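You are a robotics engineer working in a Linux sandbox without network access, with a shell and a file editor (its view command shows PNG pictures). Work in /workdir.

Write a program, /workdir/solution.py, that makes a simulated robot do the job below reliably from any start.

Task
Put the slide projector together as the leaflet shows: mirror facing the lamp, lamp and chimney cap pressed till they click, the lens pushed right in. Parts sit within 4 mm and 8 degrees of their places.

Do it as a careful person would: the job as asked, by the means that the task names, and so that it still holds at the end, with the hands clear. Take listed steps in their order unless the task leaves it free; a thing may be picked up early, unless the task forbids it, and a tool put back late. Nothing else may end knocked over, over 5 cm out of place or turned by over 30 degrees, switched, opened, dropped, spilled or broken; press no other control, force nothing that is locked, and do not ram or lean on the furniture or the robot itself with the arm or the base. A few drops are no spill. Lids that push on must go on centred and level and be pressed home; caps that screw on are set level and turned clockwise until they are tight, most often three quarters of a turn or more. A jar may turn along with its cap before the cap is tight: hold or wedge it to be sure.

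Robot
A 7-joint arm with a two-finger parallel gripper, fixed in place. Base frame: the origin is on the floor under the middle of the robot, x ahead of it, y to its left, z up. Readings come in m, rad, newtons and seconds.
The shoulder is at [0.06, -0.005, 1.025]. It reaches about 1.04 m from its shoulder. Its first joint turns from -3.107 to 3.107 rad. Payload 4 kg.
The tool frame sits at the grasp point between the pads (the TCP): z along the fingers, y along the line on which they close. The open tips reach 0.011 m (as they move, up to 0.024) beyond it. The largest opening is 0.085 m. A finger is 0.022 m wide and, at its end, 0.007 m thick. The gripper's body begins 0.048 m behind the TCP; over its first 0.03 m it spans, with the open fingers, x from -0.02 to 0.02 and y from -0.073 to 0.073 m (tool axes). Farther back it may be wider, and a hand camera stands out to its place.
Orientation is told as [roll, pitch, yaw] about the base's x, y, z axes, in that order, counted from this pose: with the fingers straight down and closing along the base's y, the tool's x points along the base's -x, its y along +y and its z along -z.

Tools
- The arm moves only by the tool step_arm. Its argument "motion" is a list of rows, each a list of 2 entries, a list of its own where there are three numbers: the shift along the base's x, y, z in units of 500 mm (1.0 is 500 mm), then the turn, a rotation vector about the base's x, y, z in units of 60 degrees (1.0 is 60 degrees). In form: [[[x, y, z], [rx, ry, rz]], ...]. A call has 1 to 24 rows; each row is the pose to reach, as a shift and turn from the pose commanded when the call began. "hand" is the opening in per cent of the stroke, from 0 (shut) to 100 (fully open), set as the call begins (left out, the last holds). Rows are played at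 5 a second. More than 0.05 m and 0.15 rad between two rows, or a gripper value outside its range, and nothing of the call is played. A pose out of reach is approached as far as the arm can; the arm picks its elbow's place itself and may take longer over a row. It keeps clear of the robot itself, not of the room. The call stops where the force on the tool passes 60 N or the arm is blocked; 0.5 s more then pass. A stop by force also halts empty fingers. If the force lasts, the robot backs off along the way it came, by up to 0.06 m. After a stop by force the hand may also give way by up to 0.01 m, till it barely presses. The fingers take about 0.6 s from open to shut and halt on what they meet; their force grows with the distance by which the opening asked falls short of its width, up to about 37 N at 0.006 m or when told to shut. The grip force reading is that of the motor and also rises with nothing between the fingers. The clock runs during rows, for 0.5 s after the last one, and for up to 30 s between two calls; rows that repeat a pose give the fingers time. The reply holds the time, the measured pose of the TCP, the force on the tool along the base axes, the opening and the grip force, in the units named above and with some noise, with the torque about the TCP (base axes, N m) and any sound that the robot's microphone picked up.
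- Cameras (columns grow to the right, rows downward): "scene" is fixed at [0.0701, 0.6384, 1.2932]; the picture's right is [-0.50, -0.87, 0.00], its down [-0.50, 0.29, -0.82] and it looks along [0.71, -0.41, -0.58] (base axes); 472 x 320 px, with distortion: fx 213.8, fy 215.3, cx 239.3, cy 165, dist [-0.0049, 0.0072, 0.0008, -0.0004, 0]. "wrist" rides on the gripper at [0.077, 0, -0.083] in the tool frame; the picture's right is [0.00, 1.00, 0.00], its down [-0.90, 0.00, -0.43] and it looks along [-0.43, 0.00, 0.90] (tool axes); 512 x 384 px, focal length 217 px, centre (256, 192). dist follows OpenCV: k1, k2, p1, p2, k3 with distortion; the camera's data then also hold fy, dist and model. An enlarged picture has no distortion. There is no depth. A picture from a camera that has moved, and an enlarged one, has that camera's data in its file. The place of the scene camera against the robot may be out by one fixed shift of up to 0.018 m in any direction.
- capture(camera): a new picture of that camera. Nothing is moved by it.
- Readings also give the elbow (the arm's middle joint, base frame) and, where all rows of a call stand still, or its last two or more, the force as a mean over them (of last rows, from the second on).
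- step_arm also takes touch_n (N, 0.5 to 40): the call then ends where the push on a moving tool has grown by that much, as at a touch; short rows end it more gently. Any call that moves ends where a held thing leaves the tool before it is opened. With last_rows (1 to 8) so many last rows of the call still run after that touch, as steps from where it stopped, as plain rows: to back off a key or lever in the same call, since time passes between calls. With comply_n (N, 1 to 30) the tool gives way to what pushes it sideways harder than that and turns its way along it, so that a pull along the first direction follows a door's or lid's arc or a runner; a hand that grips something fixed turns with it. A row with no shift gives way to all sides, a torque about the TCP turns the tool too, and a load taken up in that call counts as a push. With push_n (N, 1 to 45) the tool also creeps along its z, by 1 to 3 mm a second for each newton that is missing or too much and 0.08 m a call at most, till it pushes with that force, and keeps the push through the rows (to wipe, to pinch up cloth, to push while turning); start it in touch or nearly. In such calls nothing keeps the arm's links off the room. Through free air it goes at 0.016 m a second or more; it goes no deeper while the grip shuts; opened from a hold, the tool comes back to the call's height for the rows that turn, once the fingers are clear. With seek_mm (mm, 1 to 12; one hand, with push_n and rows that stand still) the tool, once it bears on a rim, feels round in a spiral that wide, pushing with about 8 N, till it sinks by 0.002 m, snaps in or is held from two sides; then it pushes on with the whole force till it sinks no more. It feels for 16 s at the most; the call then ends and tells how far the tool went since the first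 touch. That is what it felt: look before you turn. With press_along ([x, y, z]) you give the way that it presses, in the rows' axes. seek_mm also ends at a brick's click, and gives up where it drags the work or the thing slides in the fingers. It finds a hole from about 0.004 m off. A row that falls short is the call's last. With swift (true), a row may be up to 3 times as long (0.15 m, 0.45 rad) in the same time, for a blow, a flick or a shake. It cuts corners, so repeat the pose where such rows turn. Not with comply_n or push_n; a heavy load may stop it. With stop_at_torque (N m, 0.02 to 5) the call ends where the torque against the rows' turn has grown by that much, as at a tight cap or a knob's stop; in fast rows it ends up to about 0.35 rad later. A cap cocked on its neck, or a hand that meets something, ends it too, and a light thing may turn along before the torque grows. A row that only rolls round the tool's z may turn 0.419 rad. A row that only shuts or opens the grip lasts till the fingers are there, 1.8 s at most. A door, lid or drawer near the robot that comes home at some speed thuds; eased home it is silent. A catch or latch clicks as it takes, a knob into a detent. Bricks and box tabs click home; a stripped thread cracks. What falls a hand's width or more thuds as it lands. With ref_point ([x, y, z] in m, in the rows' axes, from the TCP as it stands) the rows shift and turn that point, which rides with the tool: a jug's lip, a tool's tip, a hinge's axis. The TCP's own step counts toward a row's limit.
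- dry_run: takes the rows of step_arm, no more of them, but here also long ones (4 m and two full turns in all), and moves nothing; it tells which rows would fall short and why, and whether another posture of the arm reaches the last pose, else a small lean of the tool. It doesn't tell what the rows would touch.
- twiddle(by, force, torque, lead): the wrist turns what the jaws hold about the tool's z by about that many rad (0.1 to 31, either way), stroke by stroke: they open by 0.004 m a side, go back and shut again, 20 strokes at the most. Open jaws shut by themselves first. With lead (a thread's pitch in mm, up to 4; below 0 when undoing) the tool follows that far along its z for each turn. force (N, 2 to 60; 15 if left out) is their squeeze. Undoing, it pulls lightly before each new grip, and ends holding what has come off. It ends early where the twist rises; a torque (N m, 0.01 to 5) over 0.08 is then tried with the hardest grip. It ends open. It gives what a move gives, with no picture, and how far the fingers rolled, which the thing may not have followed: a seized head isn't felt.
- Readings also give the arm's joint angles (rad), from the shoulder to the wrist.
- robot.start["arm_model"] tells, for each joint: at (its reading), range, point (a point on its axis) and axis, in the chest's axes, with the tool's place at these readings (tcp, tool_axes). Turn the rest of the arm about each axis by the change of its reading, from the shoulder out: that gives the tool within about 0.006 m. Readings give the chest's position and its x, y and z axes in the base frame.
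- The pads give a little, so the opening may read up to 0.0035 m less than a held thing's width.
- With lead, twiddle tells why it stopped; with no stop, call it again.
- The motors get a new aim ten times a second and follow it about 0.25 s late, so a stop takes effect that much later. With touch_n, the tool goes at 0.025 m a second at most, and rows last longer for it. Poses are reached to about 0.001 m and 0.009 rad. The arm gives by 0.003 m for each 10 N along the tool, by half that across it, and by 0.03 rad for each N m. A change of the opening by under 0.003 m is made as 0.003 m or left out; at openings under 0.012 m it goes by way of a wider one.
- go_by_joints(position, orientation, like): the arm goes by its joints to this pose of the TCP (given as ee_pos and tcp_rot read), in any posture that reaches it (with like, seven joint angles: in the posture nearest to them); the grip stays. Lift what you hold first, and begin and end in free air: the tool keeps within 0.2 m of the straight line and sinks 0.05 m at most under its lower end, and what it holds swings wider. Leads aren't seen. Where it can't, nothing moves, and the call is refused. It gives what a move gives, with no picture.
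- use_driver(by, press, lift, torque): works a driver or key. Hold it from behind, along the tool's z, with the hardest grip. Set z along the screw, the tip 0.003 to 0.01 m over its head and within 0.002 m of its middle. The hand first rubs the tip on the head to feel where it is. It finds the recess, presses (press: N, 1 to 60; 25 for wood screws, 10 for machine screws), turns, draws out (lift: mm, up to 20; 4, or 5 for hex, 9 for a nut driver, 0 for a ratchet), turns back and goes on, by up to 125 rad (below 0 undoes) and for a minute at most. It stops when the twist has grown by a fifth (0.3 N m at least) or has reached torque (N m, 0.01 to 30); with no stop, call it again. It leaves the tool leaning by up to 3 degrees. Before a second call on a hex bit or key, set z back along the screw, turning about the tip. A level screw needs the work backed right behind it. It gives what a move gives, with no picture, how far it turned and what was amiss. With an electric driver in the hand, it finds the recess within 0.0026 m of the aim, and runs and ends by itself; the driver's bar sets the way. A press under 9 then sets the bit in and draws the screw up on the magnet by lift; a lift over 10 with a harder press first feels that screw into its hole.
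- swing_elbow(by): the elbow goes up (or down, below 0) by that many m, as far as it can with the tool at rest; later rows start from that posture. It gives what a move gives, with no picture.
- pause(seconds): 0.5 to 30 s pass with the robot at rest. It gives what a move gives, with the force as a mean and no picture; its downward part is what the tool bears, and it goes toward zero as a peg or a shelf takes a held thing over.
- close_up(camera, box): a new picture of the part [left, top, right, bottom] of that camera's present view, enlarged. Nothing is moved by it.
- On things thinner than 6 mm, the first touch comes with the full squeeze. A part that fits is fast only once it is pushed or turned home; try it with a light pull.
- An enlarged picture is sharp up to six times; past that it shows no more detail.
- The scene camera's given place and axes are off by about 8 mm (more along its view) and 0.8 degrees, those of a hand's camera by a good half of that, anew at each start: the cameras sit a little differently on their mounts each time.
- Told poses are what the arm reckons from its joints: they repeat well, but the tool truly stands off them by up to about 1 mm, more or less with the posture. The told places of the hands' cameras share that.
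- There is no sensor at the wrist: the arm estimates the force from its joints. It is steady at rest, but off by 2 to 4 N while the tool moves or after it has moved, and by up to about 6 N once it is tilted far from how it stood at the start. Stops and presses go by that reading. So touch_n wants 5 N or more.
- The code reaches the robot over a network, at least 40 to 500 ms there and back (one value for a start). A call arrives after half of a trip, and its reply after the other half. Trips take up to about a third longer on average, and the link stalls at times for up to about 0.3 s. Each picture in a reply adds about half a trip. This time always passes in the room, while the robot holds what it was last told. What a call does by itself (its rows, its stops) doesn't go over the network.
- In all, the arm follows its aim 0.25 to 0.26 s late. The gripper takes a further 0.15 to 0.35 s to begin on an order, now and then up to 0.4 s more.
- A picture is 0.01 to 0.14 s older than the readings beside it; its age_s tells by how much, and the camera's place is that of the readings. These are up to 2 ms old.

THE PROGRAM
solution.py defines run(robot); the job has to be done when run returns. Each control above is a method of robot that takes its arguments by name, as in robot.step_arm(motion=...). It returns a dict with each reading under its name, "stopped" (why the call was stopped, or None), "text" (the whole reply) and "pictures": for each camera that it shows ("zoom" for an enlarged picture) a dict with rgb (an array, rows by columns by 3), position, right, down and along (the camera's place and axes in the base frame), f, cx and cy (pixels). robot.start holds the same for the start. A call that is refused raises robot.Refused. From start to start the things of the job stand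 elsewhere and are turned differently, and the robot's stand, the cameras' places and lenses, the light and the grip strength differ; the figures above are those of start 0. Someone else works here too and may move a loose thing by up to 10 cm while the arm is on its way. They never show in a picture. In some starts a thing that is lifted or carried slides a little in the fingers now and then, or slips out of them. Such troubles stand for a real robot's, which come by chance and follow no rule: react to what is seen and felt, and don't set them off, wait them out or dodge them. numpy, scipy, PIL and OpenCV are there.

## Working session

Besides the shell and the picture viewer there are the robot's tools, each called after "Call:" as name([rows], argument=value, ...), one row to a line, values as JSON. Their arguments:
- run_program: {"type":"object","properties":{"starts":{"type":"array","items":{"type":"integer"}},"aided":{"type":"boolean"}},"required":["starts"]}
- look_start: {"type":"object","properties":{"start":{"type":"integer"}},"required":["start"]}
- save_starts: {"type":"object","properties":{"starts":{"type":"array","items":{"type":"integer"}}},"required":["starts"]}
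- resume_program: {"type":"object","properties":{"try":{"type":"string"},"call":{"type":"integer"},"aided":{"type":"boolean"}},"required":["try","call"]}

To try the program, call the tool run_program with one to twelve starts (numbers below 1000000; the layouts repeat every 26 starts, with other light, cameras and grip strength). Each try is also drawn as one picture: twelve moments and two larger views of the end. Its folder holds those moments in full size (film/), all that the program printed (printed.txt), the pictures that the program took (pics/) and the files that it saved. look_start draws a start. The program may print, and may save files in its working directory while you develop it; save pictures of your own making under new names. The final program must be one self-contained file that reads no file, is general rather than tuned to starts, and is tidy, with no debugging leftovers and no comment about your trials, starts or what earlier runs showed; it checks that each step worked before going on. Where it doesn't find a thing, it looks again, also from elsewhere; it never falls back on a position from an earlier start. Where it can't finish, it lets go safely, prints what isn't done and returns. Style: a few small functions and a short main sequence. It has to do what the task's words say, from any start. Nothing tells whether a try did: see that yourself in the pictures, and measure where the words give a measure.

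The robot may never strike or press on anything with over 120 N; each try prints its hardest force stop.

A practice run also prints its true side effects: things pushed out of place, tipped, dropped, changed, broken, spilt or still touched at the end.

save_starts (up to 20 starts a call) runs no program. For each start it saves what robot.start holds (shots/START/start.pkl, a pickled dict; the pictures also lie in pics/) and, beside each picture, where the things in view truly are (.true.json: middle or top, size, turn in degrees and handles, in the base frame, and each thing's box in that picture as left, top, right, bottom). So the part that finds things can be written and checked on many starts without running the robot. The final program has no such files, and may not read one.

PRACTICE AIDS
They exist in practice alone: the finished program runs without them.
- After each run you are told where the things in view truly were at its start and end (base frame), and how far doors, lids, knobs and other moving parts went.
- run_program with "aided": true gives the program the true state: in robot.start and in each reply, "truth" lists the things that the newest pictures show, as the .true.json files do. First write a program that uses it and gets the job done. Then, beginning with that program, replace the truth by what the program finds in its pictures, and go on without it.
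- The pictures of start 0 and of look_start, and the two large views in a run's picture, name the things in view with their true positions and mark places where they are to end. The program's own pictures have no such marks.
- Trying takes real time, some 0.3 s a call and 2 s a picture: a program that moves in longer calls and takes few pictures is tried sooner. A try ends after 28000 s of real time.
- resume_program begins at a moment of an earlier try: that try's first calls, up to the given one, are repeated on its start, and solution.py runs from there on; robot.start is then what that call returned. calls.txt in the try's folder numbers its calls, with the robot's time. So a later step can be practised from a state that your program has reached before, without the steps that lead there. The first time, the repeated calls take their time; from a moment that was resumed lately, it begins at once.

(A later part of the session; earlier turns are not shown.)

```bash
cd /workdir && cat src/h_steps.py
```

```text
# ---------------------------------------------------------------- doing the work

ATTEMPTS, MOVES, ROUNDS = 8, 6, 3
STAGES = 5, 7, 8, 11  # after how many parts the work is looked over
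NEAR_BOX, PAD_BOX = [96, 84, 416, 324], [128, 192, 384, 384]
LOOKOUTS = [(520, -270, 1230, 20), (640, -180, 1250, 32), (640, 180, 1250, 32), (520, 270, 1230, 20)]


class Builder:
    """Looks at the table and handles the parts."""

    def __init__(self, robot):
        self.robot, self.arm, self.scene = robot, Arm(robot), Scene()
        self.camera = Camera(robot.start["pictures"]["wrist"], self.arm.pose)
        self.sample, self.taken_at, self.whim, self.pulls = None, None, 0, 0

    @property
    def held(self):
        return next((part for part in self.scene.parts if part.holder is self.arm), None)

    @property
    def load(self):
        """The bodies that move with the tool, in its frame."""
        held = [(self.held.shape, self.held.place)] if self.held else []
        return [(hand(round(self.arm.width)), np.eye(4))] + held

    def picture(self, box=None):
        if box:
            return self.robot.close_up(camera="wrist", box=box)["pictures"]["zoom"]
        return self.robot.capture(camera="wrist")["pictures"]["wrist"]

    def view(self, picture, held=()):
        """A picture with the gripper and these held bodies blanked out."""
        view = View(self.camera, picture)
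        return view.without(solids_of(carried([(gripper(round(self.arm.width)), np.eye(4)), *held], view.tool)))

    def look(self, box=NEAR_BOX):
        view = self.view(self.picture(box))
        self.arm.pose = view.tool
        return view

    def travel(self, goal):
        """Goes to a pose by a clear way, the last stretch gently."""
        *vias, goal = route(self.arm.aim, goal, self.load, self.scene.standing())
        if norm((goal - (vias or [self.arm.aim])[-1])[:3, 3]) > 120:
            vias.append(glide((vias or [self.arm.aim])[-1], goal, 10)[-8])
        if vias:
            self.arm.move(*vias)
        self.arm.move(goal, touch_n=14)

    def viewpoint(self, T, thing):
        """The first pose at or round T from which the thing shows well, or else the best."""
        scene, sights = self.scene, []
        view = self.sample.without(solids_of([(gripper(round(self.arm.width)), self.sample.tool)]))
        shifts = [0 * X] + [gap * side for gap in (50, 100, 160) for side in circle(8)]
        for yaw, shift in product((0, 50, -50, 100, -100), shifts):
            tool = nudge(T, np.r_[shift, yaw * DEG * Z])
            if not sights or (slack(tool) > 0.1 and clearance(carried(self.load, tool), scene.standing()) > 15):
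                others = carried(self.load[1:], tool) + scene.standing(thing)
                sights.append((visibility(view.seen_from(tool), scene.group(thing), thing.pose, others), tool))
                if sights[-1][0] > 0.15 * thing.shape.size:
                    break
        return max(sights, key=lambda sight: sight[0])[1]

    def fly(self, T):
        self.arm.move(*route(self.arm.aim, T, self.load, self.scene.standing()))

    def hover(self, T, thing):
        """Goes high over a pose, or to where the thing shows better, and looks round."""
        over = above(T, self.load, self.scene.standing())
        self.fly(self.viewpoint(over, thing.carriers[-2]) if thing else over)
        self.arm.raise_elbow()
        view = self.look(None)
        self.scene.watch(view)
        if thing:
            self.scene.track(view, thing)
        return view

    def survey(self):
        """Looks over the whole table from above; gives the views."""
        if not self.held:
            self.arm.grip(FULL_OPENING)
        pictures = []
        for *place, lean in LOOKOUTS:
            place = place + self.whim * RANDOM.uniform(-40, 40, 3)
            tool = facing(place, lean, 180) @ pose(-self.camera.told[:3, 3])
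            if not pictures:
                self.arm.swing_to(tool)
            self.arm.move(tool)
            pictures.append(self.picture())
        self.camera.balance(pictures)
        self.sample = View(self.camera, pictures[0])
        return [self.view(picture, self.load[1:]) for picture in pictures]

    def look_round(self, point, box=None):
        """Views of what is round a point, from three sides."""
        views, depth = [], max(apply(T, shape.corners)[:, 2].max() for shape, T in self.load)
        for yaw in (100, 180, 260):
            tools = [facing(point, lean, yaw) @ pose(-(130 + depth) * Z) for lean in (10, 20, 30, 40, 50)]
            tool = next((tool for tool in tools if slack(tool) > 0.15), None)
            if tool is not None:
                self.fly(above(tool, self.load, self.scene.standing()))
                views.append(self.view(self.picture(box), self.load[1:]))
        return views

    def take_stock(self, views):
        """Finds whatever has moved or is missing, looking closely where a part was last seen."""
        scene = self.scene
        scene.check(views)
        for thing in sorted(scene.things, key=lambda thing: -thing.shape.size):
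            if not thing.holder:
                close = self.look_round((*thing.middle[:2], TABLE + 50)) if thing.fallen else []
                needed = thing is scene.base or any(thing in part.carriers for part in scene.parts)
                if not scene.find(views + close, thing) and needed:
                    raise Trouble(f"the {thing.name} is not in sight")

    def get_bearings(self):
        """Finds the camera's true place on the hand, and everything on the table."""
        scene, views = self.scene, self.survey()
        pad_view = View(self.camera, self.picture(PAD_BOX))
        find_pads(pad_view)
        scene.map_table(views)
        scene.find(views, scene.leaflet)
        if not scene.find(views, scene.base):
            raise Trouble("the base is not in sight")
        close = self.look_round(apply(scene.base.pose, DECK * Z), NEAR_BOX)
        scene.base.settle(calibrate(pad_view, views + close, scene.base.pose))
        for view in close:
            scene.track(view, scene.base)
        self.take_stock(views)

    def best_move(self, part, start, seats, firm):
        """The easiest move of the part into one of the seats, from where it is or from another seat."""
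        homeward = seats[0].holder is part.home.holder
        options = [hold for hold in holds(part.grips, firm) if hold.cost < WEAK or not (firm and homeward)]
        if start is self.held:
            start, options = None, [Hold(inv(part.place), self.arm.width, 0)]
        return choose(part.shape, options, start, seats, self.scene.standing(part), self.whim)

    def stopovers(self, part):
        """Seats in which the part can be put down to be taken anew: in its packing, then on the table."""
        scene = self.scene
        yield part.packing.turns((0, 180)) if part.packing and part.packing.holder.holder else []
        rests = [rest for rest in (resting(part.shape, turn) for turn in ANY_SIDE) if steady(part.shape, rest)]
        rests = sorted(rests, key=lambda rest: -rest[2, :3] @ part.pose[2, :3])[:1 if part.settled else 2]
        yield [Seat(scene.table, pose(spot) @ turned(Z, yaw) @ rest)
               for spot in scene.free_spots(part) for yaw in ROUND[::2] for rest in rests]

    def plan(self, part, firm):
        """The part's next move: home, or to a stopover from which it can get home, or at least to lie flat.

        Unless the plan has to be firm, the grip may be slight and a flat part may go in half turned.
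        """
        goals = part.home.release.turns((0,) if firm and part.twins != ROUND else part.twins)
        direct = self.best_move(part, part, goals, firm)
        if direct:
            return direct
        for seats in self.stopovers(part):
            moves = [move._replace(cost=move.cost + 3 * (move.hold.cost >= WEAK) * twist(part.pose, seat.pose))
                     for seat in seats if (move := self.best_move(part, part, [seat], firm))]
            useful = [move._replace(cost=move.cost + 2 * onward.cost) for move in moves
                      if (onward := self.best_move(part, move.seat, goals, firm))]
            if useful:
                return min(useful, key=lambda move: move.cost)
            goals = goals + [seat for seat in seats if seat.depth and self.best_move(part, seat, goals, firm)]
        return None if firm or part.settled else min(moves, key=lambda move: move.cost, default=None)

    def grasp(self, thing, hold):
        """Closes the fingers on a thing with this hold."""
        arm, scene, up = self.arm, self.scene, approach(thing.pose @ hold.tool)

        def tool(gap):
            return pose(gap * up) @ thing.pose @ hold.tool

        self.hover(tool(30), thing)
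        arm.grip(opening(tool(0), hold.width, scene.standing()) or openings(hold.width)[-1])
        self.travel(tool(30))
        scene.track(self.look(), thing)
        flat = thing.middle[2] < TABLE + 3  # then the fingertips have to brush the table
        arm.move(tool(22), tool(-2 * flat), touch_n=10)
        arm.grip(0)

    def let_go(self, *but):
        """Opens the fingers as far as there is room, and draws them off."""
        arm = self.arm
        arm.grip(opening(arm.pose, arm.width, self.scene.standing(*but)) or openings(arm.width)[-1])
        arm.move(pose(40 * approach(arm.pose)) @ arm.aim, stride=12)

    def pick(self, part, hold):
        """Takes the part with this hold and lifts it clear."""
        arm, scene = self.arm, self.scene
        self.grasp(part, hold)
        if abs(arm.width - hold.width) > 1.5 + 0.08 * hold.width:
            self.let_go(part)
            raise part.astray("is not between the fingers")
        out, part.holder, part.place, self.taken_at = part.out, arm, inv(hold.tool), arm.aim
        gap = way_out(part.shape, part.pose, hold, out, scene.standing()) or 45
        arm.move(pose(gap * out) @ arm.aim, stride=8)

    def put_back(self):
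        """Lowers whatever the fingers hold to where they took it, and lets go."""
        arm, part = self.arm, self.held
        self.travel(raised(self.taken_at, 70))
        arm.reach(self.taken_at, touch_n=6)
        part.lose()
        self.let_go()

    def check_hold(self, views, expected):
        """Sees how far the part has slipped in the fingers, by views that have different things behind it."""
        views, down = [view.seen_from(np.eye(4)) for view in views], -self.taken_at[2, :3]
        shape, lever, sag = self.held.shape, expected[:3, 3], pose(turn=np.arctan2(down[0], down[2]) * Y)
        slid = fit(views, shape, expected, spread((0.7, 0.3, 2.5), (0.5, 0.7, 0.5), sag, lever), widths=(1, 3))
        swung = fit(views, shape, expected, spread((4, 0.3, 4), (0.5, 8, 0.5), sag, lever), widths=(1, 2))
        seen = swung if swung.agreement > slid.agreement + 0.2 else slid
        if views[1:] and seen.agreement < 0.24:
            self.put_back()
            raise Trouble("the part has turned in the fingers")
        self.held.place = seen.pose

    def put(self, part, seat):
        """Carries the held part to a seat, pushes it in and lets go."""
        arm, scene = self.arm, self.scene

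        def tool(gap):
            return pose(gap * seat.out) @ seat.pose @ inv(part.place)

        holder = seat.holder if seat.depth else None
        gap = way_out(part.shape, seat.pose, Hold(inv(part.place), arm.width, 0), seat.out, scene.standing())
        if not gap:
            raise Trouble(f"the {part.name} has shifted in the fingers")
        gripped, views = part.place, [self.hover(tool(gap), holder)]
        self.check_hold(views, gripped)
        self.travel(tool(gap))
        views.append(self.look())
        self.check_hold(views, gripped)
        if holder:
            scene.track(views[-1], holder)
        arm.move(tool(seat.depth + 4), touch_n=8)
        self.insert(part, seat)
        proud = (part.pose - seat.pose)[:3, 3] @ seat.out if seat.depth else 0
        part.settle(pose(proud * seat.out) @ seat.pose, seat.holder)
        part.level = part.shape is not LENS or seat.depth > 0
        self.let_go(part)

    def insert(self, part, seat):
        """Pushes the held part into the seat, feeling for the way in if it lands on the rim."""
        arm, out = self.arm, seat.out

        def gap():
            return (part.pose - seat.pose)[:3, 3] @ out

        def advance(force):
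            arm.reach(pose(-(gap() + 2) * out) @ arm.aim, touch_n=force)

        def home():
            return arm.clicks > clicks or gap() < (-9 if part.clicks else 0.3)

        clicks, halfway = arm.clicks, max(seat.depth / 2, 3)
        inside = max(seat.depth - 4.5, halfway)
        advance(7)
        if not seat.depth:
            return
        if gap() > halfway and not part.tipped:
            advance(11)
        if gap() > inside:
            arm.push(-out, 10, rows=2, seek_mm=4)
            arm.ease(out)
        if gap() < inside and part.crown:
            arm.press(-out, 10 if part.tipped else min(part.force, 30), home)
        elif gap() < inside:
            advance(part.force)
        part.clicked = part.clicks and arm.clicks > clicks
        if not (part.clicked or -9 - seat.fall < gap() < halfway):
            arm.move(pose((seat.depth + 15 - gap()) * out) @ arm.aim, stride=8)
            raise Trouble(f"the {part.name} does not go in")
        if seat.fall and gap() < -3:
            arm.move(pose(-gap() * out) @ arm.aim, stride=4)

    def hold_on(self, thing, grip):
        """The easiest hold with this grip on a thing that stays where it is."""
        options = holds((grip,))
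        costs = strain(thing.pose @ [hold.tool for hold in options]) + [hold.cost for hold in options]
        for i in np.argsort(costs)[:np.isfinite(costs).sum()]:
            if opening(thing.pose @ options[i].tool, grip.width, self.scene.standing()):
                return options[i]
        raise Trouble(f"the fingers cannot get at the {thing.name}")

    def press(self, part):
        """Presses a part home with the shut fingertips."""
        arm, scene = self.arm, self.scene
        hold = self.hold_on(part, Grip(tuple(part.crown + 3 * Z), 0, 0, ROUND))
        arm.grip(0)
        self.travel(raised(part.pose @ hold.tool, 20))
        scene.track(self.look(), part.holder)
        arm.move(raised(part.pose @ hold.tool, 8))
        arm.reach(raised(arm.aim, -35), touch_n=6)
        clicks, home = arm.clicks, apply(part.home.pose, part.crown)[2]

        def proud():
            return apply(arm.pose, gripper(0).corners)[:, 2].min() - home

        arm.press(-Z, part.force, lambda: arm.clicks > clicks if part.clicks else proud() < 1)
        part.clicked |= arm.clicks > clicks
        part.settle(raised(part.pose, proud() - part.misfit[1]))
        arm.move(raised(arm.aim, 40), stride=12)
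        if not part.entered:
            raise part.astray("is not under the fingers")
        self.inspect(part)

    def far_off(self, part, pulls):
        """Whether the part's home is near the end of the reach, and the base may be drawn in once more."""
        return not self.held and self.pulls < pulls and norm((part.home.pose[:3, 3] - SHOULDER)[:2]) > 680

    def draw_base_nearer(self):
        """Slides the base a little towards the robot by its standard."""
        arm, base = self.arm, self.scene.base
        self.pulls += 1
        self.grasp(base, self.hold_on(base, Grip((108, 0, 76), 51.2, 8, ACROSS)))
        place = inv(arm.pose) @ base.pose
        arm.move(pose(-26 * turned(Z, azimuth(base.pose[:3, 3]))[:3, 0]) @ arm.aim, stride=4)
        base.settle(pose((arm.pose @ place - base.pose)[:3, 3] * (1, 1, 0)) @ base.pose)
        self.let_go(base)
        self.hover(arm.aim, base)

    def inspect(self, part):
        """Sees how a part sits in its home, from more sides if it seems not to be right in."""
        scene, views = self.scene, [self.look()]
        scene.track(views[0], part.holder)
        guesses = part.sittings
        freedom = spread((0.7, 0.7, 1.5), 1.5, guesses[0])
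        scene.follow(views, part, guesses, freedom, 0.1)
        if not part.clicked and np.any(np.abs(part.misfit) > (2, 2.5, 4)):
            scene.follow(views + self.look_round(part.middle, NEAR_BOX), part, guesses, freedom, 0.1)

    def advance(self, part):
        """Takes a part a step nearer to its home."""
        if self.arm.bent_back and not self.held:
            self.rise()
            self.arm.swing_to(facing(self.arm.aim[:3, 3], 0, 180))
        move = self.plan(part, True) or (not self.far_off(part, 2) and self.plan(part, False))
        if not move and self.far_off(part, 5 if self.whim else 2):
            return self.draw_base_nearer()
        if not move and self.held:
            self.put_back()
        if not move:
            raise part.astray("cannot be brought home from where it is")
        if not self.held:
            self.pick(part, move.hold)
        self.put(part, move.seat)
        if move.seat.holder is part.home.holder:
            self.inspect(part)
            if not part.entered:
                raise part.astray("sits askew")

    def install(self, part):
        """Brings one part home."""
        for _ in range(MOVES):
            if not part.entered:
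                self.advance(part)
        if part.entered and not part.seated:
            (self.press if part.crown else self.advance)(part)
        if not part.seated:
            raise Trouble(f"the {part.name} is not right home")
        part.place = part.nearest_home.place

    def rise(self):
        """Takes the hand up and out of the work."""
        arm, obstacles = self.arm, self.scene.standing()
        try:
            over = above(arm.aim, self.load, obstacles, 40) if obstacles else arm.aim
        except Trouble:
            over = raised(arm.aim, 100)
        arm.reach(over)
        place = SHOULDER + 450 * turned(Z, azimuth(arm.aim[:3, 3]))[:3, 0] + 50 * Z
        arm.move(pose(place, lean_and_yaw(arm.aim)[1] * Z) @ DOWN)

    def recover(self, attempt):
        """Looks afresh at what the hand holds and where everything is; now and then it tries a new grip."""
        if self.held:
            self.arm.grip(0)
            if self.arm.width < 1.5:
                self.held.lose()
            elif attempt % 3 == 0:
                self.put_back()
        self.rise()
        if self.scene.top is not None:
            self.take_stock(self.survey())

    def persist(self, step, *args):
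        """Does a step, and after a trouble looks round and tries it again in another way."""
        for attempt in range(ATTEMPTS):
            self.whim = min(0.3 * max(attempt - 1, 0), 1)
            try:
                if attempt:
                    self.recover(attempt)
                return step(*args)
            except (Trouble, ValueError, self.robot.Refused) as trouble:
                print(f"Trouble: {trouble}")
        raise Trouble("it failed too often")

    def look_over(self):
        """Checks from three sides that what has been put in is still there, and right home."""
        scene, views = self.scene, self.look_round(apply(self.scene.base.pose, DECK * Z))
        self.take_stock(views)
        for part in scene.parts:
            if part.holder is part.home.holder:
                guesses = part.sittings
                scene.follow(views, part, guesses, spread((0.5, 0.5, 1.2), 0.8, guesses[0]), 0)

    def assemble(self, parts):
        """Puts in those of the parts that are not home, till a look over the work finds that all are."""
        for _ in range(ROUNDS):
            for part in parts:
                if not part.seated:
                    self.persist(self.install, part)
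            self.persist(self.look_over)
            if all(part.seated for part in parts):
                break

    def stand_clear(self):
        """Empties the hand, if need be, and takes it away from the work."""
        for step in [self.put_back] * bool(self.held) + [self.rise]:
            with suppress(Trouble, self.robot.Refused):
                step()


def run(robot):
    builder = Builder(robot)
    parts = builder.scene.parts
    with suppress(Trouble):
        builder.persist(builder.get_bearings)
        for count in STAGES:
            builder.assemble(parts[:count])
    builder.stand_clear()
    left = ", ".join(part.name for part in parts if not part.seated)
    print(f"Not in place: {left}." if left else "The projector is put together.")
```

```bash
cd /workdir && cat src/a_geom.py src/d_arm.py
```

```text
"""Assembles the slide projector, guided by the wrist camera.

Lengths are in mm, angles in rad, and poses are 4 x 4 matrices in the robot's base frame.
"""
from collections import namedtuple
from contextlib import suppress
from copy import copy
from dataclasses import dataclass, replace
from functools import lru_cache
from itertools import product
from types import SimpleNamespace

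import cv2
import numpy as np
from numpy.linalg import inv, norm
from scipy.ndimage import map_coordinates
from scipy.spatial import ConvexHull
from scipy.spatial.transform import Rotation

X, Y, Z = np.eye(3)
DEG = np.pi / 180
RANDOM = np.random.default_rng(0)


class Trouble(Exception):
    """A step did not go as it should."""


# ---------------------------------------------------------------- geometry

def pose(shift=(0, 0, 0), turn=(0, 0, 0)):
    """The pose with this shift and this rotation (a rotation vector or a matrix)."""
    T = np.eye(4)
    T[:3, 3] = shift
    T[:3, :3] = Rotation.from_rotvec(turn).as_matrix() if np.ndim(turn) == 1 else turn
    return T


def turned(axis, degrees):
    return pose(turn=axis * degrees * DEG)


def apply(T, points):
    return np.asarray(points) @ T[:3, :3].T + T[:3, 3]


def apply_all(poses, points):
    return np.asarray(points) @ poses[:, :3, :3].transpose(0, 2, 1) + poses[:, None, :3, 3]


def nudge(T, change):
    """T, shifted by change[:3] and turned about its own origin by change[3:]."""
    return pose(T[:3, 3] + change[:3], Rotation.from_rotvec(change[3:]).as_matrix() @ T[:3, :3])


def change(A, B):
    """The nudge that takes A to B."""
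    return np.r_[B[:3, 3] - A[:3, 3], Rotation.from_matrix(B[:3, :3] @ A[:3, :3].T).as_rotvec()]


def spread(shift, degrees, frame=np.eye(4), lever=np.zeros(3)):
    """How far a pose may be out, along and about a frame's axes, as columns of nudges.

    The lever leads from the point about which it turns to its origin.
    """
    sizes, R = np.r_[np.broadcast_to(shift, 3), np.broadcast_to(degrees, 3) * DEG], frame[:3, :3]
    return np.block([[R, np.cross(R.T, lever).T], [0 * R, R]]) * sizes


def scatter(T, freedom, count):
    """T and so many poses round it."""
    nudges = np.vstack([np.zeros(6), RANDOM.normal(size=(count, 6)) @ freedom.T])
    poses = np.repeat(T[None], count + 1, 0)
    poses[:, :3, 3] += nudges[:, :3]
    poses[:, :3, :3] = Rotation.from_rotvec(nudges[:, 3:]).as_matrix() @ T[:3, :3]
    return poses


def unit(v):
    return v / np.maximum(norm(v, axis=-1, keepdims=True), 1e-9)


def span(size, middle=0):
    return middle - size / 2, middle + size / 2


# The ranges of log(red / green), log(blue / green) and log(green), relative to the table top.
COLOURS = np.array([
    ((-0.05, 0.08), (-0.25, 0.12), (-0.5, 0.5)),
    ((-0.24, -0.08), (0.12, 0.45), (-1.4, -0.25)),
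    ((-0.05, 0.2), (-0.1, 0.45), (-4, -0.9)),
    ((-0.08, 0.08), (0.16, 0.4), (-0.45, 1)),
    ((-0.08, 0.08), (0.12, 0.4), (-0.8, 1)),
    ((0.05, 0.6), (-1.5, -0.25), (-1.4, 0.5)),
    ((-1.5, -0.24), (-0.5, 0.1), (-1.5, 0.3)),
    ((0.45, 3), (-0.4, 0.5), (-2.5, 0)),
    ((0.11, 0.35), (-0.3, 0.15), (-1, 0.2)),
    ((-9, 9), (-9, 9), (-9, 9))])
BARE, SLATE, BLACK, WHITE, STEEL, GOLD, GREEN, RED, WOOD, ANY = range(len(COLOURS))

# A convex solid. Each row of its edges holds a point, the edge's direction there, the normals
# of the two faces that meet in it, and its kind: a box's edge, a rim, or a round side's contour.
Solid = namedtuple("Solid", "colour corners planes edges")
EDGE, RIM, CONTOUR = range(3)


def edge_rows(points, along, normal_a, normal_b, kind):
    vectors = np.broadcast_arrays(points, along, normal_a, normal_b)
    return np.column_stack([*vectors, np.full(len(points), kind)])


def line(a, b, normal_a, normal_b, kind=RIM):
    a, b = np.array([a, b], float)
    length = norm(b - a)
    steps = np.linspace(0.8, length - 0.8, max(5, int(length / 2.5)))[:, None]
    return edge_rows(a + steps * unit(b - a), unit(b - a), normal_a, normal_b, kind)


def circle(count, phase=0):
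    angles = (np.arange(count) + phase) * 2 * np.pi / count
    return np.column_stack([np.cos(angles), np.sin(angles), np.zeros(count)])


def box(colour, *limits):
    limits, axes, edges = np.sort(np.array(limits, float)), np.eye(3), []
    for k, a, b in product(range(3), (0, 1), (0, 1)):
        i, j = (k + 1) % 3, (k + 2) % 3
        ends = limits[i, a] * axes[i] + limits[j, b] * axes[j] + np.outer(limits[k], axes[k])
        edges.append(line(*ends, (2 * a - 1) * axes[i], (2 * b - 1) * axes[j], EDGE))
    planes = np.column_stack([np.vstack([axes, -axes]), np.r_[-limits[:, 1], limits[:, 0]]])
    return Solid(colour, np.array(list(product(*limits))), planes, np.vstack(edges))


def lathe(colour, *profile, x=0):
    """The solid that a profile of (radius, z) sweeps round an upright axis at this x."""
    profile, out = np.array(profile, float), circle(48)
    slopes = unit(np.diff(profile, axis=0))
    normals = np.vstack([(0, -1), slopes[:, ::-1] * (1, -1), (0, 1)])

    def swept(v, ring=out):
        return v[0] * ring + v[1] * Z

    edges = [edge_rows(x * X + swept(p), np.cross(Z, out), swept(a), swept(b), RIM if a @ b < 0.64 else CONTOUR)
             for p, a, b in zip(profile, normals, normals[1:])]
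    planes = [(0, 0, -1, profile[0, 1]), (0, 0, 1, -profile[-1, 1])]
    for p, q, slope, normal in zip(profile, profile[1:], slopes, normals[1:]):
        sides = [swept(normal, circle(48, phase)) for phase in (-0.5, 0.5)]
        for point in np.linspace(p, q, 2 * max(1, int(norm(q - p) / 2)) + 1)[1::2]:
            edges.append(edge_rows(x * X + swept(point), swept(slope), *sides, CONTOUR))
        facing, touching = swept(normal, circle(12)), x * X + swept(p, 0.966 * circle(12))
        planes.extend(np.column_stack([facing, -np.sum(facing * touching, 1)]))
    corners = np.vstack([x * X + swept(p) for p in profile])
    return Solid(colour, corners, np.array(planes), np.vstack(edges))


def slot(x, y, z):
    """The rim of an oblong opening in a top face."""
    corners = [(x[0], y[0], z), (x[1], y[0], z), (x[1], y[1], z), (x[0], y[1], z)]
    return np.vstack([line(corners[i - 1], corners[i], Z, Z) for i in range(4)])


def bore(middle, radius, normal):
    """The rim of a round opening."""
    out = circle(48)[:, :2] @ [np.roll(normal, 1), np.cross(normal, np.roll(normal, 1))]
    return edge_rows(middle + radius * out, np.cross(normal, out), normal, normal, RIM)


def placed_edges(T, edges):
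    vectors = (edges[:, 3:12].reshape(-1, 3) @ T[:3, :3].T).reshape(-1, 9)
    return np.column_stack([apply(T, edges[:, :3]), vectors, edges[:, 12]])


def placed(T, solid):
    return Solid(solid.colour, apply(T, solid.corners), solid.planes @ inv(T), placed_edges(T, solid.edges))


class Shape:
    """A body made of convex solids, with the edges that a camera can see on it."""

    def __init__(self, *solids, rims=()):
        self.solids, self.rims = solids, list(rims)
        self.corners = np.vstack([solid.corners for solid in solids])
        self.low, self.high = self.corners.min(0), self.corners.max(0)
        self.middle, self.size = (self.low + self.high) / 2, norm(self.high - self.low)
        edges = np.vstack([solid.edges for solid in solids] + list(rims))
        points, a, b, kind = edges[:, :3], edges[:, 6:9], edges[:, 9:12], edges[:, 12]
        bare = np.min([self.distance(points + 0.2 * d) for d in (a + b, a - b, b - a)], 0) > 0
        self.edges = edges[bare | (kind != EDGE)]
        self.colours = np.array([solid.colour for solid in solids])[self.distances(self.edges[:, :3]).argmin(0)]
        self.cloud = self.edges[np.unique(self.edges[:, :3] // 6, axis=0, return_index=True)[1], :3]

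    def distances(self, points):
        """How far the points lie outside each solid (below 0: inside)."""
        return np.array([(points @ solid.planes[:, :3].T + solid.planes[:, 3]).max(1) for solid in self.solids])

    def distance(self, points):
        return self.distances(points).min(0)

    def hides(self, eye, points):
        """Which of the points the body hides from the eye."""
        hidden, sight = np.zeros(len(points), bool), self.middle - eye
        near = norm(np.cross(unit(points - eye), sight), axis=1) < self.size / 2
        for solid in self.solids if near.any() else ():
            rate = (points - eye) @ solid.planes[:, :3].T + 1e-9
            crossing = -(solid.planes @ np.append(eye, 1) + 0.1) / rate
            enters = np.where(rate < 0, crossing, 0).max(1, initial=0)
            hidden |= enters < np.where(rate > 0, crossing, 1).min(1, initial=1)
        return hidden


def solids_of(bodies):
    """The solids of several bodies, each a shape and its pose."""
    return [placed(T, solid) for shape, T in bodies for solid in shape.solids]


def joined(bodies):
    return Shape(*solids_of(bodies), rims=[placed_edges(T, rim) for shape, T in bodies for rim in shape.rims])


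# ---------------------------------------------------------------- moving the arm

SHOULDER, UPPER_ARM, FOREARM, HAND = np.array([60, 0, 1025.0]), 420.8, 314.3, 309.5


def joints(T):
    """The elbow's and the three wrist angles for these tool poses, with the elbow up."""
    wrist = T[..., :3, 3] - HAND * T[..., :3, 2] - SHOULDER
    bend = (norm(wrist, axis=-1) ** 2 - UPPER_ARM ** 2 - FOREARM ** 2) / (2 * UPPER_ARM * FOREARM)
    elbow = np.arccos(np.clip(bend, -1, 1))
    drop = np.arctan2(UPPER_ARM * np.sin(elbow), FOREARM + UPPER_ARM * np.cos(elbow))[..., None]
    side = unit(np.cross(Z, wrist))
    fore = np.cos(drop) * unit(wrist) + np.sin(drop) * np.cross(side, unit(wrist))
    M = np.stack([np.cross(side, fore), side, fore], -2) @ T[..., :3, :3]
    return (elbow, np.arctan2(M[..., 1, 2], M[..., 0, 2]), np.arccos(np.clip(M[..., 2, 2], -1, 1)),
            np.arctan2(M[..., 2, 1], M[..., 2, 0]))


def slack(T):
    """How far (rad) the arm stays from the limits of its reach; below 0 it is out of reach."""
    elbow, roll, pitch, spin = joints(T)
    return np.min([elbow - 0.3, 2.4 - elbow, 2.4 - abs(roll), pitch - 0.3, 1.95 - pitch, 3 - abs(spin)], 0)


def azimuth(point):
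    """The direction from the shoulder to the point, in degrees."""
    return np.arctan2(point[1] - SHOULDER[1], point[0] - SHOULDER[0]) / DEG


def twist(A, B):
    """The angle between two poses, each as it is seen from the shoulder."""
    return norm(change(*(turned(Z, -azimuth(T[:3, 3])) @ T for T in (A, B)))[3:])


def facing(point, lean, yaw):
    """The tool at this point, leant away from the robot and turned about its z, in degrees."""
    return pose(point) @ turned(Z, azimuth(point)) @ turned(Y, -lean) @ turned(Z, yaw) @ DOWN


def lean_and_yaw(T):
    """The tool's lean from straight down (a rotation vector), and its yaw before leaning."""
    axis = np.cross(-Z, T[:3, 2])
    lean = unit(axis) * np.arctan2(norm(axis), -T[2, 2])
    upright = pose(turn=-lean) @ T @ DOWN
    return lean, np.arctan2(upright[1, 0], upright[0, 0])


def glide(A, B, stride):
    """The poses that lead from A to B, turning the way round that the last joint allows."""
    (lean_a, yaw_a), (lean_b, yaw_b) = lean_and_yaw(A), lean_and_yaw(B)
    shift = B[:3, 3] - A[:3, 3]

    def poses(turn):
        count = max(norm(shift), 280 * (norm(lean_b - lean_a) + abs(turn))) / stride
        return np.array([pose(A[:3, 3] + t * shift, lean_a + t * (lean_b - lean_a))
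                         @ pose(turn=(yaw_a + t * turn) * Z) @ DOWN
                         for t in np.linspace(0, 1, int(count) + 2)])

    turn = (yaw_b - yaw_a + np.pi) % (2 * np.pi) - np.pi
    spins = joints(poses(turn))[3]
    return poses(turn + spins[-1] - np.unwrap(spins)[-1])[1:]


def path(poses, stride):
    return np.concatenate([glide(A, B, stride) for A, B in zip(poses, poses[1:])])


class Arm:
    """The robot, in mm and pose matrices."""

    def __init__(self, robot):
        self.robot, self.clicks = robot, 0
        self.note(robot.start)

    def note(self, reply, aim=None):
        """Notes a reply. The aim is kept where the tool stands on it as nearly as it can."""
        self.reply, self.width = reply, reply["grip_width"] * 1000
        self.clicks += "snap" in str(reply.get("heard"))
        turn = Rotation.from_euler("xyz", reply["tcp_rot"]).as_matrix()
        self.pose = pose(np.array(reply["ee_pos"]) * 1000, turn) @ DOWN
        limit = np.repeat([0.6, 0.005], 3)
        self.aim = self.pose if aim is None else nudge(self.pose, np.clip(change(self.pose, aim), -limit, limit))

    def play(self, poses, **options):
        """Plays one call's rows; tells whether it ran to its end."""
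        rows = [change(self.aim, T) for T in poses]
        motion = [[list(row[:3] / 500), list(row[3:] / (60 * DEG))] for row in rows]
        self.note(self.robot.step_arm(motion=motion, **options), poses[-1])
        if "out of reach" in self.reply["text"]:
            raise Trouble("a pose was out of reach")
        return not self.reply["stopped"]

    def reach(self, *goals, stride=40, **options):
        """Goes through the goals in straight lines; tells whether it got there unstopped."""
        rows = [*path([self.aim, *goals], stride), goals[-1]]
        return all(self.play(part, **options) for part in np.array_split(rows, (len(rows) + 19) // 20))

    def move(self, *goals, **options):
        if not self.reach(*goals, **options):
            raise Trouble(f"the arm stopped: {self.reply['stopped']}")

    def grip(self, opening):
        self.play([self.aim] * 2, hand=float(np.clip(opening / FULL_OPENING * 100, 0, 100)))

    def push(self, direction, force, rows=8, **options):
        self.play([self.aim] * rows, push_n=force, press_along=list(direction), **options)

    def press(self, direction, most, done):
        """Pushes harder and harder till done() or up to this force, and eases off again."""
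        force = 0
        while force < most and not done():
            force = min(force + 10, most)
            self.push(direction, force)
        if force > 10:
            self.push(direction, 6, rows=5)

    def ease(self, axis):
        """Gives way to what pushes the tool across this axis."""
        across = np.cross(axis, np.cross(self.reply["contact_force"], axis))
        if norm(across) > 5:
            self.push(-unit(across), 1)

    def swing_to(self, T):
        """Goes to a pose high over the table by the joints, into the posture with the elbow up."""
        elbow, roll, pitch, spin = map(float, joints(T))
        like = [azimuth(T[:3, 3] - HAND * T[:3, 2]) * DEG, 0.3, 0, elbow, roll, pitch, spin]
        orientation = Rotation.from_matrix((T @ DOWN)[:3, :3]).as_euler("xyz")
        self.note(self.robot.go_by_joints(position=list(T[:3, 3] / 1000), orientation=list(orientation), like=like))

    @property
    def bent_back(self):
        """Whether the wrist has bent through its straight position, which the planning does not expect."""
        return self.reply["joint angles"][5] < 0

    def raise_elbow(self):
        """Brings the elbow back up if it has sunk to one side."""
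        side = unit(np.cross(Z, self.pose[:3, 3] - HAND * self.pose[:3, 2] - SHOULDER))
        if abs(side @ (np.array(self.reply["elbow"]) * 1000 - SHOULDER)) > 70:
            self.note(self.robot.swing_elbow(by=0.2), self.aim)
```

```bash
cd /workdir && cat src/e_kit.py src/f_scene.py; cat pt3.py; cat ed.py
```

```text
# ---------------------------------------------------------------- what goes where

# The fingers close to this width round a point of the part, their tips so far past it. The cost tells against it.
Grip = namedtuple("Grip", "point width bite yaws cost", defaults=[0])
WEAK = 2  # the cost of a grip that takes a part to a stopover, and home only if nothing else will

ROUND, ACROSS, FACES = tuple(range(0, 360, 15)), (0, 180), (90, 270)
UPRIGHT, LYING = [np.eye(4)], [turned(Y, 90)]
ANY_SIDE = [turned(Y, angle) for angle in (0, 90, 180, 270)] + [turned(X, 90), turned(X, -90)]


@dataclass(eq=False)
class Seat:
    """A place for a part, and how deep and towards where it is open, in its holder's frame."""
    holder: object
    place: np.ndarray
    depth: float = 0
    mouth: tuple = (0, 0, 1)
    fall: float = 0  # the last stretch, which the part goes by itself

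    @property
    def pose(self):
        return self.holder.pose @ self.place

    @property
    def out(self):
        return self.holder.pose[:3, :3] @ self.mouth

    @property
    def release(self):
        """The seat at the height at which the fingers let go."""
        return replace(self, place=pose(self.fall * Z) @ self.place, depth=self.depth - self.fall)

    def turns(self, angles):
        """The same seat with the part turned about its own z by each of these angles."""
        return [replace(self, place=self.place @ turned(Z, angle)) for angle in angles]


@dataclass(eq=False)
class Thing:
    """A thing in the room. Its place is kept in its holder's frame; without a holder, it is where it was lost."""
    name: str
    shape: Shape = None
    home: Seat = None
    packing: Seat = None
    grips: tuple = ()
    crown: tuple = None  # where it is pressed, if it goes in from above
    force: float = 0  # the hardest push that it gets
    twins: tuple = (0,)  # the turns about its z that leave it as it was
    tipped: tuple = ()  # how it may end up in its home, if it is held far from its foot
    clicks: bool = False
    clicked: bool = False
    holder: object = None
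    place: np.ndarray = None
    level: bool = True  # whether it stands or lies flat

    @property
    def pose(self):
        return self.holder.pose @ self.place if self.holder else self.place

    @property
    def body(self):
        return self.shape, self.pose

    @property
    def middle(self):
        return apply(self.pose, self.shape.middle)

    @property
    def carriers(self):
        """The thing itself, its holder, and so on down to the table or the arm."""
        return [self] + (self.holder.carriers if isinstance(self.holder, Thing) else [self.holder])

    @property
    def nearest_home(self):
        return min(self.home.turns(self.twins), key=lambda seat: norm(seat.pose - self.pose))

    @property
    def misfit(self):
        """How far the part is from its home: across its seat and out of it (mm), and in degrees."""
        offset = inv(self.nearest_home.pose) @ self.pose
        shift = apply(offset, self.shape.middle) - self.shape.middle
        angle = np.arccos(min(offset[2, 2], 1)) if self.twins == ROUND else norm(change(np.eye(4), offset)[3:])
        return norm(shift[:2]), shift[2], angle / DEG

    @property
    def sittings(self):
        """The likely poses of a part that has been put in: right home, as proud as it seems, or tipped."""
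        home, proud = self.nearest_home.pose, self.misfit[1]
        return [home, *[home @ pose(proud * Z)] * int(proud > 1.5), *[home @ T for T in self.tipped]]

    @property
    def at_home(self):
        """Whether the part has its foot in its home, straight or not."""
        foot = (inv(self.home.pose) @ self.pose)[:3, 3]
        return norm(foot[:2]) < 5 and abs(foot[2]) < self.home.depth - 2 and self.misfit[2] < 20

    @property
    def entered(self):
        """Whether the part stands straight in its home, however deep."""
        if self.holder is not self.home.holder:
            return False
        across, out, angle = self.misfit
        return self.clicked or (across < 3 and out > -8 and angle < 6)

    @property
    def seated(self):
        return self.entered and (self.clicked if self.clicks else self.misfit[1] < 2.5)

    @property
    def settled(self):
        """Whether it lies as steadily as it can."""
        return self.level and steady(self.shape, self.pose)

    @property
    def lost(self):
        return not self.holder and self.place is not None

    @property
    def fallen(self):
        """Whether it is a part that has been lost, and may lie in any way."""
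        return bool(self.home) and self.lost

    @property
    def in_place(self):
        return not self.home or self.entered

    @property
    def out(self):
        """The direction in which the part comes out of where it is."""
        return self.home.out if self.holder is self.home.holder else Z

    def settle(self, T, holder=None):
        self.holder = holder or self.holder
        self.place = inv(self.holder.pose) @ T

    def lose(self):
        self.place, self.holder = self.pose, None

    def astray(self, how):
        """The trouble to raise when the thing is not as was thought. A part will then be sought anew."""
        if self.home:
            self.lose()
        return Trouble(f"the {self.name} {how}")


def kit():
    """The things that stay where they are, and the parts in the leaflet's order."""
    base, leaflet = Thing("base", BASE), Thing("leaflet", LEAFLET)
    slides, optics = Thing("slide block", SLIDE_BLOCK), Thing("optics block", OPTICS_BLOCK)

    def optic(name, shape, x, packed_x, twins=(0, 180)):
        grips = (Grip((0, 0, 54), 49.3, 9, ACROSS), Grip((0, 0, 63), 7.7, 12, FACES, 0.5),
                 *[Grip((0, 0, z), 49.3, 8, ACROSS, cost) for z, cost in ((63, 0.4), (38, 0.5), (12, 0.7))])
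        return Thing(name, shape, Seat(base, pose((x, 0, 8)), 16), Seat(optics, pose((packed_x, 0, 4)), 16),
                     grips, (0, 0, 70.3), 30, twins)

    def slide(name, y, packed_x, fall):
        grips = (Grip((0, 0, 42), 3, 15, FACES), *[Grip((0, 0, z), 49.6, 8, ACROSS, WEAK) for z in (42, 25)])
        return Thing(name, SLIDE, Seat(carrier, pose((0, y, 22)), 36, fall=fall),
                     Seat(slides, pose((packed_x, 0, 4)), 16), grips, (0, 0, 49.5), 10, (0, 180))

    lamp = Thing("lamp", LAMP, Seat(base, pose((-66, 0, 8.5)), 15), None,
                 (Grip((0, 0, 48), 25, 10, ROUND),), (0, 0, 71), 45, ROUND, clicks=True)
    hood = Thing("hood", HOOD, Seat(base, pose((-36.5, 0, 24)), 6), None,
                 (Grip((0, 0, 58), 79.7, 14, ACROSS), Grip((-29.6, 0, 80), 40, 8, FACES, 0.5),
                  Grip((-29.6, 0, 80), 40, 8, ROUND, WEAK)), (8, 0, 69.3), 20)
    cap = Thing("chimney cap", CAP, Seat(hood, pose((-29.6, 0, 82.5)), 8), None,
                (Grip((0, 0, 13), 48, 8, ROUND),), (0, 0, 23), 45, ROUND, clicks=True)
    carrier = Thing("slide carrier", CARRIER, Seat(base, pose((66, -31, 8)), 16), Seat(slides, pose((-75, -11, 4)), 16),
                    (Grip((0, -31, 32), 12, 12, FACES), Grip((0, -8, 54), 12, 5, FACES, 0.9)), (0, 31, 28.6), 30,
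                    tipped=(pose((0, -31, 32)) @ turned(X, 12) @ pose((0, 31, -32)),))
    lens = Thing("lens", LENS, Seat(base, pose((85.2, 0, 53.5)) @ turned(Y, 90), 39, (1, 0, 0)),
                 Seat(slides, pose((37, 0, 40.5)) @ turned(Y, 90), 10),
                 (Grip((0, 0, 52), 39.5, 16, ROUND), Grip((0, 0, 59), 39.5, 16, ROUND, 0.15)), None, 10, ROUND)
    parts = [lamp, optic("mirror", MIRROR, -100, -34, (0,)), optic("rear condenser", CONDENSER, -30, -72),
             optic("front condenser", CONDENSER, 26, 4), optic("heat filter", FILTER, -2, 42), hood, cap,
             carrier, slide("first slide", 31, -29.7, 19), slide("second slide", -31, 8.3, 10), lens]
    return [base, leaflet, slides, optics], parts


# ---------------------------------------------------------------- knowing where things are

CELL = 7.0
GRID = np.stack(np.meshgrid(np.arange(200, 1300, CELL), np.arange(-900, 900, CELL), TABLE, indexing="ij"), -1)[:, :, 0]
ON_TABLE, LOOSE = spread((4, 4, 0.1), (0.05, 0.05, 4)), spread(4, 8)


def resting(shape, turn):
    """The shape's pose when it lies turned like this on the floor, its middle over the origin."""
    middle, lowest = apply(turn, shape.middle), apply(turn, shape.corners)[:, 2].min(initial=0)
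    return pose((-middle[0], -middle[1], -lowest)) @ turn


def levelled(shape, T):
    """The nearest pose in which the shape rests on the table."""
    up = max([*T[:3, :3].T, *-T[:3, :3].T], key=lambda axis: axis[2])
    turn = pose(turn=np.cross(up, Z)) @ pose(turn=T[:3, :3])
    return pose((*apply(T, shape.middle)[:2], TABLE)) @ resting(shape, turn)


def steady(shape, rest):
    """Whether the shape is unlikely to topple from this pose on the floor."""
    size = np.ptp(apply(rest, shape.corners), axis=0)
    return size[2] < 1.15 * size[:2].min()


def distance(points, bodies):
    """How far the points are from the nearest of the bodies."""
    return np.min([np.full(len(points), np.inf), *[shape.distance(apply(inv(T), points)) for shape, T in bodies]], 0)


def nearness(thing, points):
    """How likely a thing is to turn up at these points, from 1 down."""
    return np.interp(norm((points - thing.middle)[..., :2], axis=-1), (130, 600), (1, 0.4)) if thing.lost else 1


def in_sight(views, shape, T):
    """Whether most of the shape would show in one of the views."""
    return max(view.clear[view.pixels(apply(T, shape.cloud))].mean() for view in views) > 0.7


class Scene:
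    """Everything on the table, as last seen."""

    def __init__(self):
        self.fixtures, self.parts = kit()
        self.base, self.leaflet = self.fixtures[:2]
        self.table = SimpleNamespace(pose=np.eye(4))
        self.top, self.groups = None, {}
        for part in self.parts:
            if part.packing:
                part.holder, part.place = part.packing.holder, part.packing.place

    @property
    def things(self):
        return self.fixtures + self.parts

    def standing(self, *but):
        """The bodies that stand on the table or in each other, but for these and what they hold."""
        return [thing.body for thing in self.things
                if thing.carriers[-1] is self.table and not any(other in thing.carriers[:-1] for other in but)]

    def group(self, thing):
        """The thing's shape together with all that it holds."""
        def within(rider):
            return np.eye(4) if rider is thing else within(rider.holder) @ rider.place

        bodies = [(rider.shape, within(rider)) for rider in self.things if thing in rider.carriers[:-1]]
        key = tuple((shape, T.tobytes()) for shape, T in bodies)
        if thing not in self.groups or self.groups[thing][0] != key:
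            self.groups[thing] = key, joined(bodies) if bodies[1:] else thing.shape
        return self.groups[thing][1]

    def map_table(self, views):
        """Notes which points of GRID lie on the table."""
        bare = cv2.erode(np.uint8(likeness(views, BARE, GRID) > 0.6), np.ones((3, 3), np.uint8))
        outlines = cv2.findContours(bare, cv2.RETR_EXTERNAL, cv2.CHAIN_APPROX_SIMPLE)[0]
        if not outlines:
            raise Trouble("the table is not in sight")
        self.top = cv2.fillConvexPoly(0 * bare, cv2.convexHull(max(outlines, key=cv2.contourArea)), 1)

    def free_spots(self, part):
        """Two points of the table, near at hand, with room round them for the part."""
        room = norm((part.shape.high - part.shape.low)[:2]) / 2
        inland = cv2.distanceTransform(np.pad(self.top, 1), cv2.DIST_L2, 3)[1:-1, 1:-1] * CELL
        spots = GRID[inland > room + 25]
        gaps = distance(spots + 10 * Z, self.standing(part))
        worth = np.minimum(gaps - room, 70) - 0.3 * abs(norm((spots - SHOULDER)[:, :2], axis=1) - 500)
        spots = spots[np.argsort(-worth)]
        return spots[0], spots[np.argmax(norm(spots - spots[0], axis=1) > 120)]

    def backdrop(self, view, thing):
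        """The view for seeking a thing among the things that are known, on the table alone if it is a part."""
        lost = [part.body for part in self.parts if part.lost and part.shape.size < thing.shape.size]
        solids = solids_of(self.standing(thing) + lost)
        if self.leaflet.holder and thing is not self.leaflet:
            solids.append(placed(self.leaflet.pose, LEAFLET_ROOM))
        view = view.against(solids, {solid.colour for solid in self.group(thing).solids})
        if thing.home:
            cells = np.float32((view.ground() - GRID[0, 0]) / CELL)
            view.clear &= cv2.remap(self.top, cells[..., 1], cells[..., 0], cv2.INTER_NEAREST)
        return view

    def on_table(self, views, thing, turns):
        """Poses of a thing, turned in these ways, wherever the table is free and not seen to be bare."""
        shape, guesses = thing.shape, []
        every = 1 + int(shape.size // 150)
        spots = GRID[::every, ::every][self.top[::every, ::every] > 0]
        for rest in (resting(shape, turn) for turn in turns):
            middles = spots + apply(rest, shape.middle)
            bare = np.min([likeness(views, BARE, middles + 12 * side) for side in (0, X, Y)], 0)
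            free = (bare < 0.5) & (distance(middles, self.standing(thing)) > 0) & (nearness(thing, middles) > 0.45)
            shifts = np.zeros((free.sum(), 4, 4))
            shifts[:, :3, 3] = spots[free]
            guesses += [turned(Z, yaw) @ rest + shifts for yaw in ROUND]
        return np.concatenate(guesses)

    def tumbled(self, views, part):
        """Poses of a part in any attitude, wherever its colour shows near the place at which it was lost."""
        skin, count = probes(part.shape)[0], 30000
        colour = np.bincount(skin[:, 12].astype(int)).argmax()
        points = RANDOM.uniform((-140, -140, TABLE), (140, 140, TABLE + 130), (100000, 3)) + part.middle * (1, 1, 0)
        points = points[np.argsort(-likeness(views, colour, points, 1))[:600]]
        points = points[np.argsort(distance(points, self.standing(part)) < 0, kind="stable")[:150]]
        poses = np.repeat(np.eye(4)[None], count, 0)
        poses[:, :3, :3] = Rotation.random(count, RANDOM).as_matrix()
        marks = RANDOM.choice(skin[skin[:, 12] == colour, :3], count)
        poses[:, :3, 3] = RANDOM.choice(points, count) - np.einsum("nij,nj->ni", poses[:, :3, :3], marks)
        return poses

    def sightings(self, views, thing):
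        """Fits of a thing wherever it may be, each with its holder and whether it lies level there."""
        shape, others = self.group(thing), self.standing(thing)
        if thing.holder:
            yield fit(views, shape, thing.pose, ON_TABLE if thing.level else LOOSE, others), self.table, thing.level
            return
        turns = ANY_SIDE if thing.fallen else LYING if thing.shape is LAMP else UPRIGHT
        yield from ((seen, self.table, True)
                    for seen in search(views, shape, self.on_table(views, thing, turns), ON_TABLE, others))
        if thing.fallen:
            for seat in thing.packing, thing.home:
                if seat and seat.holder.carriers[-1] and (seat is thing.packing or seat.holder.in_place):
                    yield fit(views, shape, seat.pose, spread(0.7, 0.7), others), seat.holder, True
            yield fit(views, shape, thing.pose, LOOSE, others), self.table, False
            for seen in search(views, shape, self.tumbled(views, thing), LOOSE, others):
                for T in seen.pose, *flipped(shape, seen.pose):
                    yield fit(views, shape, T, LOOSE / 4, others, 1), self.table, False

    def borne(self, thing, T):
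        """How likely a thing is to rest at this pose, neither in the air nor in the table, from 1 down."""
        sunk = TABLE - apply(T, thing.shape.corners)[:, 2].min()
        return np.interp(max(sunk, clearance([(thing.shape, T)], self.standing(thing))), (4, 12), (1, 0.3))

    def find(self, views, thing):
        """Seeks a thing where it was or, if it is lost, anywhere; tells whether it was found."""
        views, shape = [self.backdrop(view, thing) for view in views], self.group(thing)

        def worth(seen, holder, level):
            odds = 1.3 if holder is not self.table else 1 if level else 0.85 * self.borne(thing, seen.pose)
            return merit(views, shape, seen) * odds * nearness(thing, apply(seen.pose, shape.middle))

        best = max(self.sightings(views, thing), key=lambda sighting: worth(*sighting), default=None)
        if not best or worth(*best) < 0.13:
            return False
        (T, *_), holder, thing.level = best
        flat = levelled(shape, T)
        if not thing.level and norm(apply(T, shape.corners) - apply(flat, shape.corners), axis=1).max() < 3.5:
            T, thing.level = flat, True
        thing.settle(T, holder)
        if thing.home and thing.home.holder.carriers[-1] and thing.at_home:
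            thing.settle(T, thing.home.holder)
        return True

    def check(self, views):
        """Gives up the places of the things that the views no longer show there."""
        for thing in self.things:
            if thing.holder is self.table:
                gone = not self.find(views, thing) and in_sight(views, *thing.body)
            else:
                gone = thing.carriers[-1] is self.table and self.missing(views, thing)
            if gone:
                thing.lose()

    def missing(self, views, part):
        """Whether a part should show plainly in its holder, and does not."""
        views = [view for view in views if self.visibility(view, part) > 15]
        fits = (fit([view], part.shape, part.pose, spread(1, 0.7), self.others(part), 1) for view in views)
        return max((seen.agreement for seen in fits), default=1) < 0.22

    def others(self, thing):
        """The bodies that may hide the thing and what it holds."""
        return [other.body for other in self.things if other.carriers[-1] and thing not in other.carriers[:-1]]

    def visibility(self, view, thing):
        return visibility(view, self.group(thing), thing.pose, self.others(thing))

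    def follow(self, views, thing, guesses, freedom, least):
        """Corrects the place of a thing from close views, if they show enough of it."""
        views = [view for view in views if self.visibility(view, thing) > 5]
        if views:
            fits = [fit(views, self.group(thing), T, freedom, self.others(thing), 3, (1, 3, 6)) for T in guesses]
            seen = max(fits, key=lambda one: one.support - 0.35 * one.count + 0.05 * one.count * (one is fits[0]))
            if seen.agreement < least:
                raise thing.astray("is not where it was")
            thing.settle(seen.pose)
            if thing.holder is self.table and seen is not fits[0]:
                raise Trouble(f"the {thing.name} lies the other way round")

    def track(self, view, thing):
        """Corrects the place of a thing, and of what it stands in."""
        root = thing.carriers[-2]
        guesses = [root.pose] + (flipped(root.shape, root.pose) if root.pose[2, 2] < 0.9 else [])
        freedom = spread((1.2, 1.2, 0.02), (0.02, 0.02, 160 / root.shape.size)) if root.level else LOOSE / 4
        self.follow([view], root, guesses, freedom, 0.2)
        if thing is not root:
            self.follow([view], thing, [thing.pose], spread((0.4, 0.4, 0.1), 0.5), 0.1)

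    def watch(self, view):
        """Makes sure that the things in plain sight still stand where they did."""
        for thing in self.things:
            if thing.holder is self.table and thing is not self.leaflet and self.visibility(view, thing) > 20:
                self.track(view, thing)
import pt; from pt import *
# how far the held part tilts on its routes (hood), and the plans for hood and slides
for s in map(int,sys.argv[1:]):
    b=Builder.__new__(Builder); b.scene=sc=layout(s); b.arm=arm=FakeArm(); b.whim=0; o=f'{s:2d}'; t0=time.time()
    for part in sc.parts[:10]:
      for rep in range(3):
        if part.holder is part.home.holder: break
        if part.name!='hood' and 'slide' not in part.name[4:]: part.holder,part.place=part.home.holder,part.home.place; break
        p=b.plan(part,True) or b.plan(part,False)
        if not p: o+=' NONE'; part.holder,part.place=part.home.holder,part.home.place; break
        h,seat,_=p; A=part.pose@h.tool; G=seat.pose; arm.width=h.width; arm.pose=A; part.holder,part.place=arm,inv(h.tool)
        A=raised(A,way_out(part.shape,part.pose,h,Z,sc.standing())); H=pose(seat.out*way_out(part.shape,G,h,seat.out,sc.standing()))@G@h.tool
        try: r=route(A,above(H,b.load,sc.standing()),b.load,sc.standing()); P=path([A,*r],10)@part.place; tilt=f'{len(r)}v{np.degrees(np.arccos(P[:,2,2].min())):.0f}'
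        except Trouble as e: tilt='!'
        o+=f' {part.name[:4]}:c{h.cost*100:.0f}'+('>' if seat.holder is not part.home.holder else 't' if not np.allclose(seat.place[:3,:3],part.home.place[:3,:3]) else '')+f',{tilt}'
        part.holder,part.place=seat.holder,seat.place
    print(o,round(time.time()-t0),flush=True)
def sub(f,a,b):
    f=f if '.' in f else __import__('glob').glob(f'src/{f}_*.py')[0]
    s=open(f).read(); assert s.count(a)==1,(f,s.count(a),a); open(f,'w').write(s.replace(a,b))
def between(f,a,b,new):
    f=f if '.' in f else __import__('glob').glob(f'src/{f}_*.py')[0]
    s=open(f).read(); i=s.index(a); j=s.index(b,i+1) if b else len(s); open(f,'w').write(s[:i]+new+s[j:])
```

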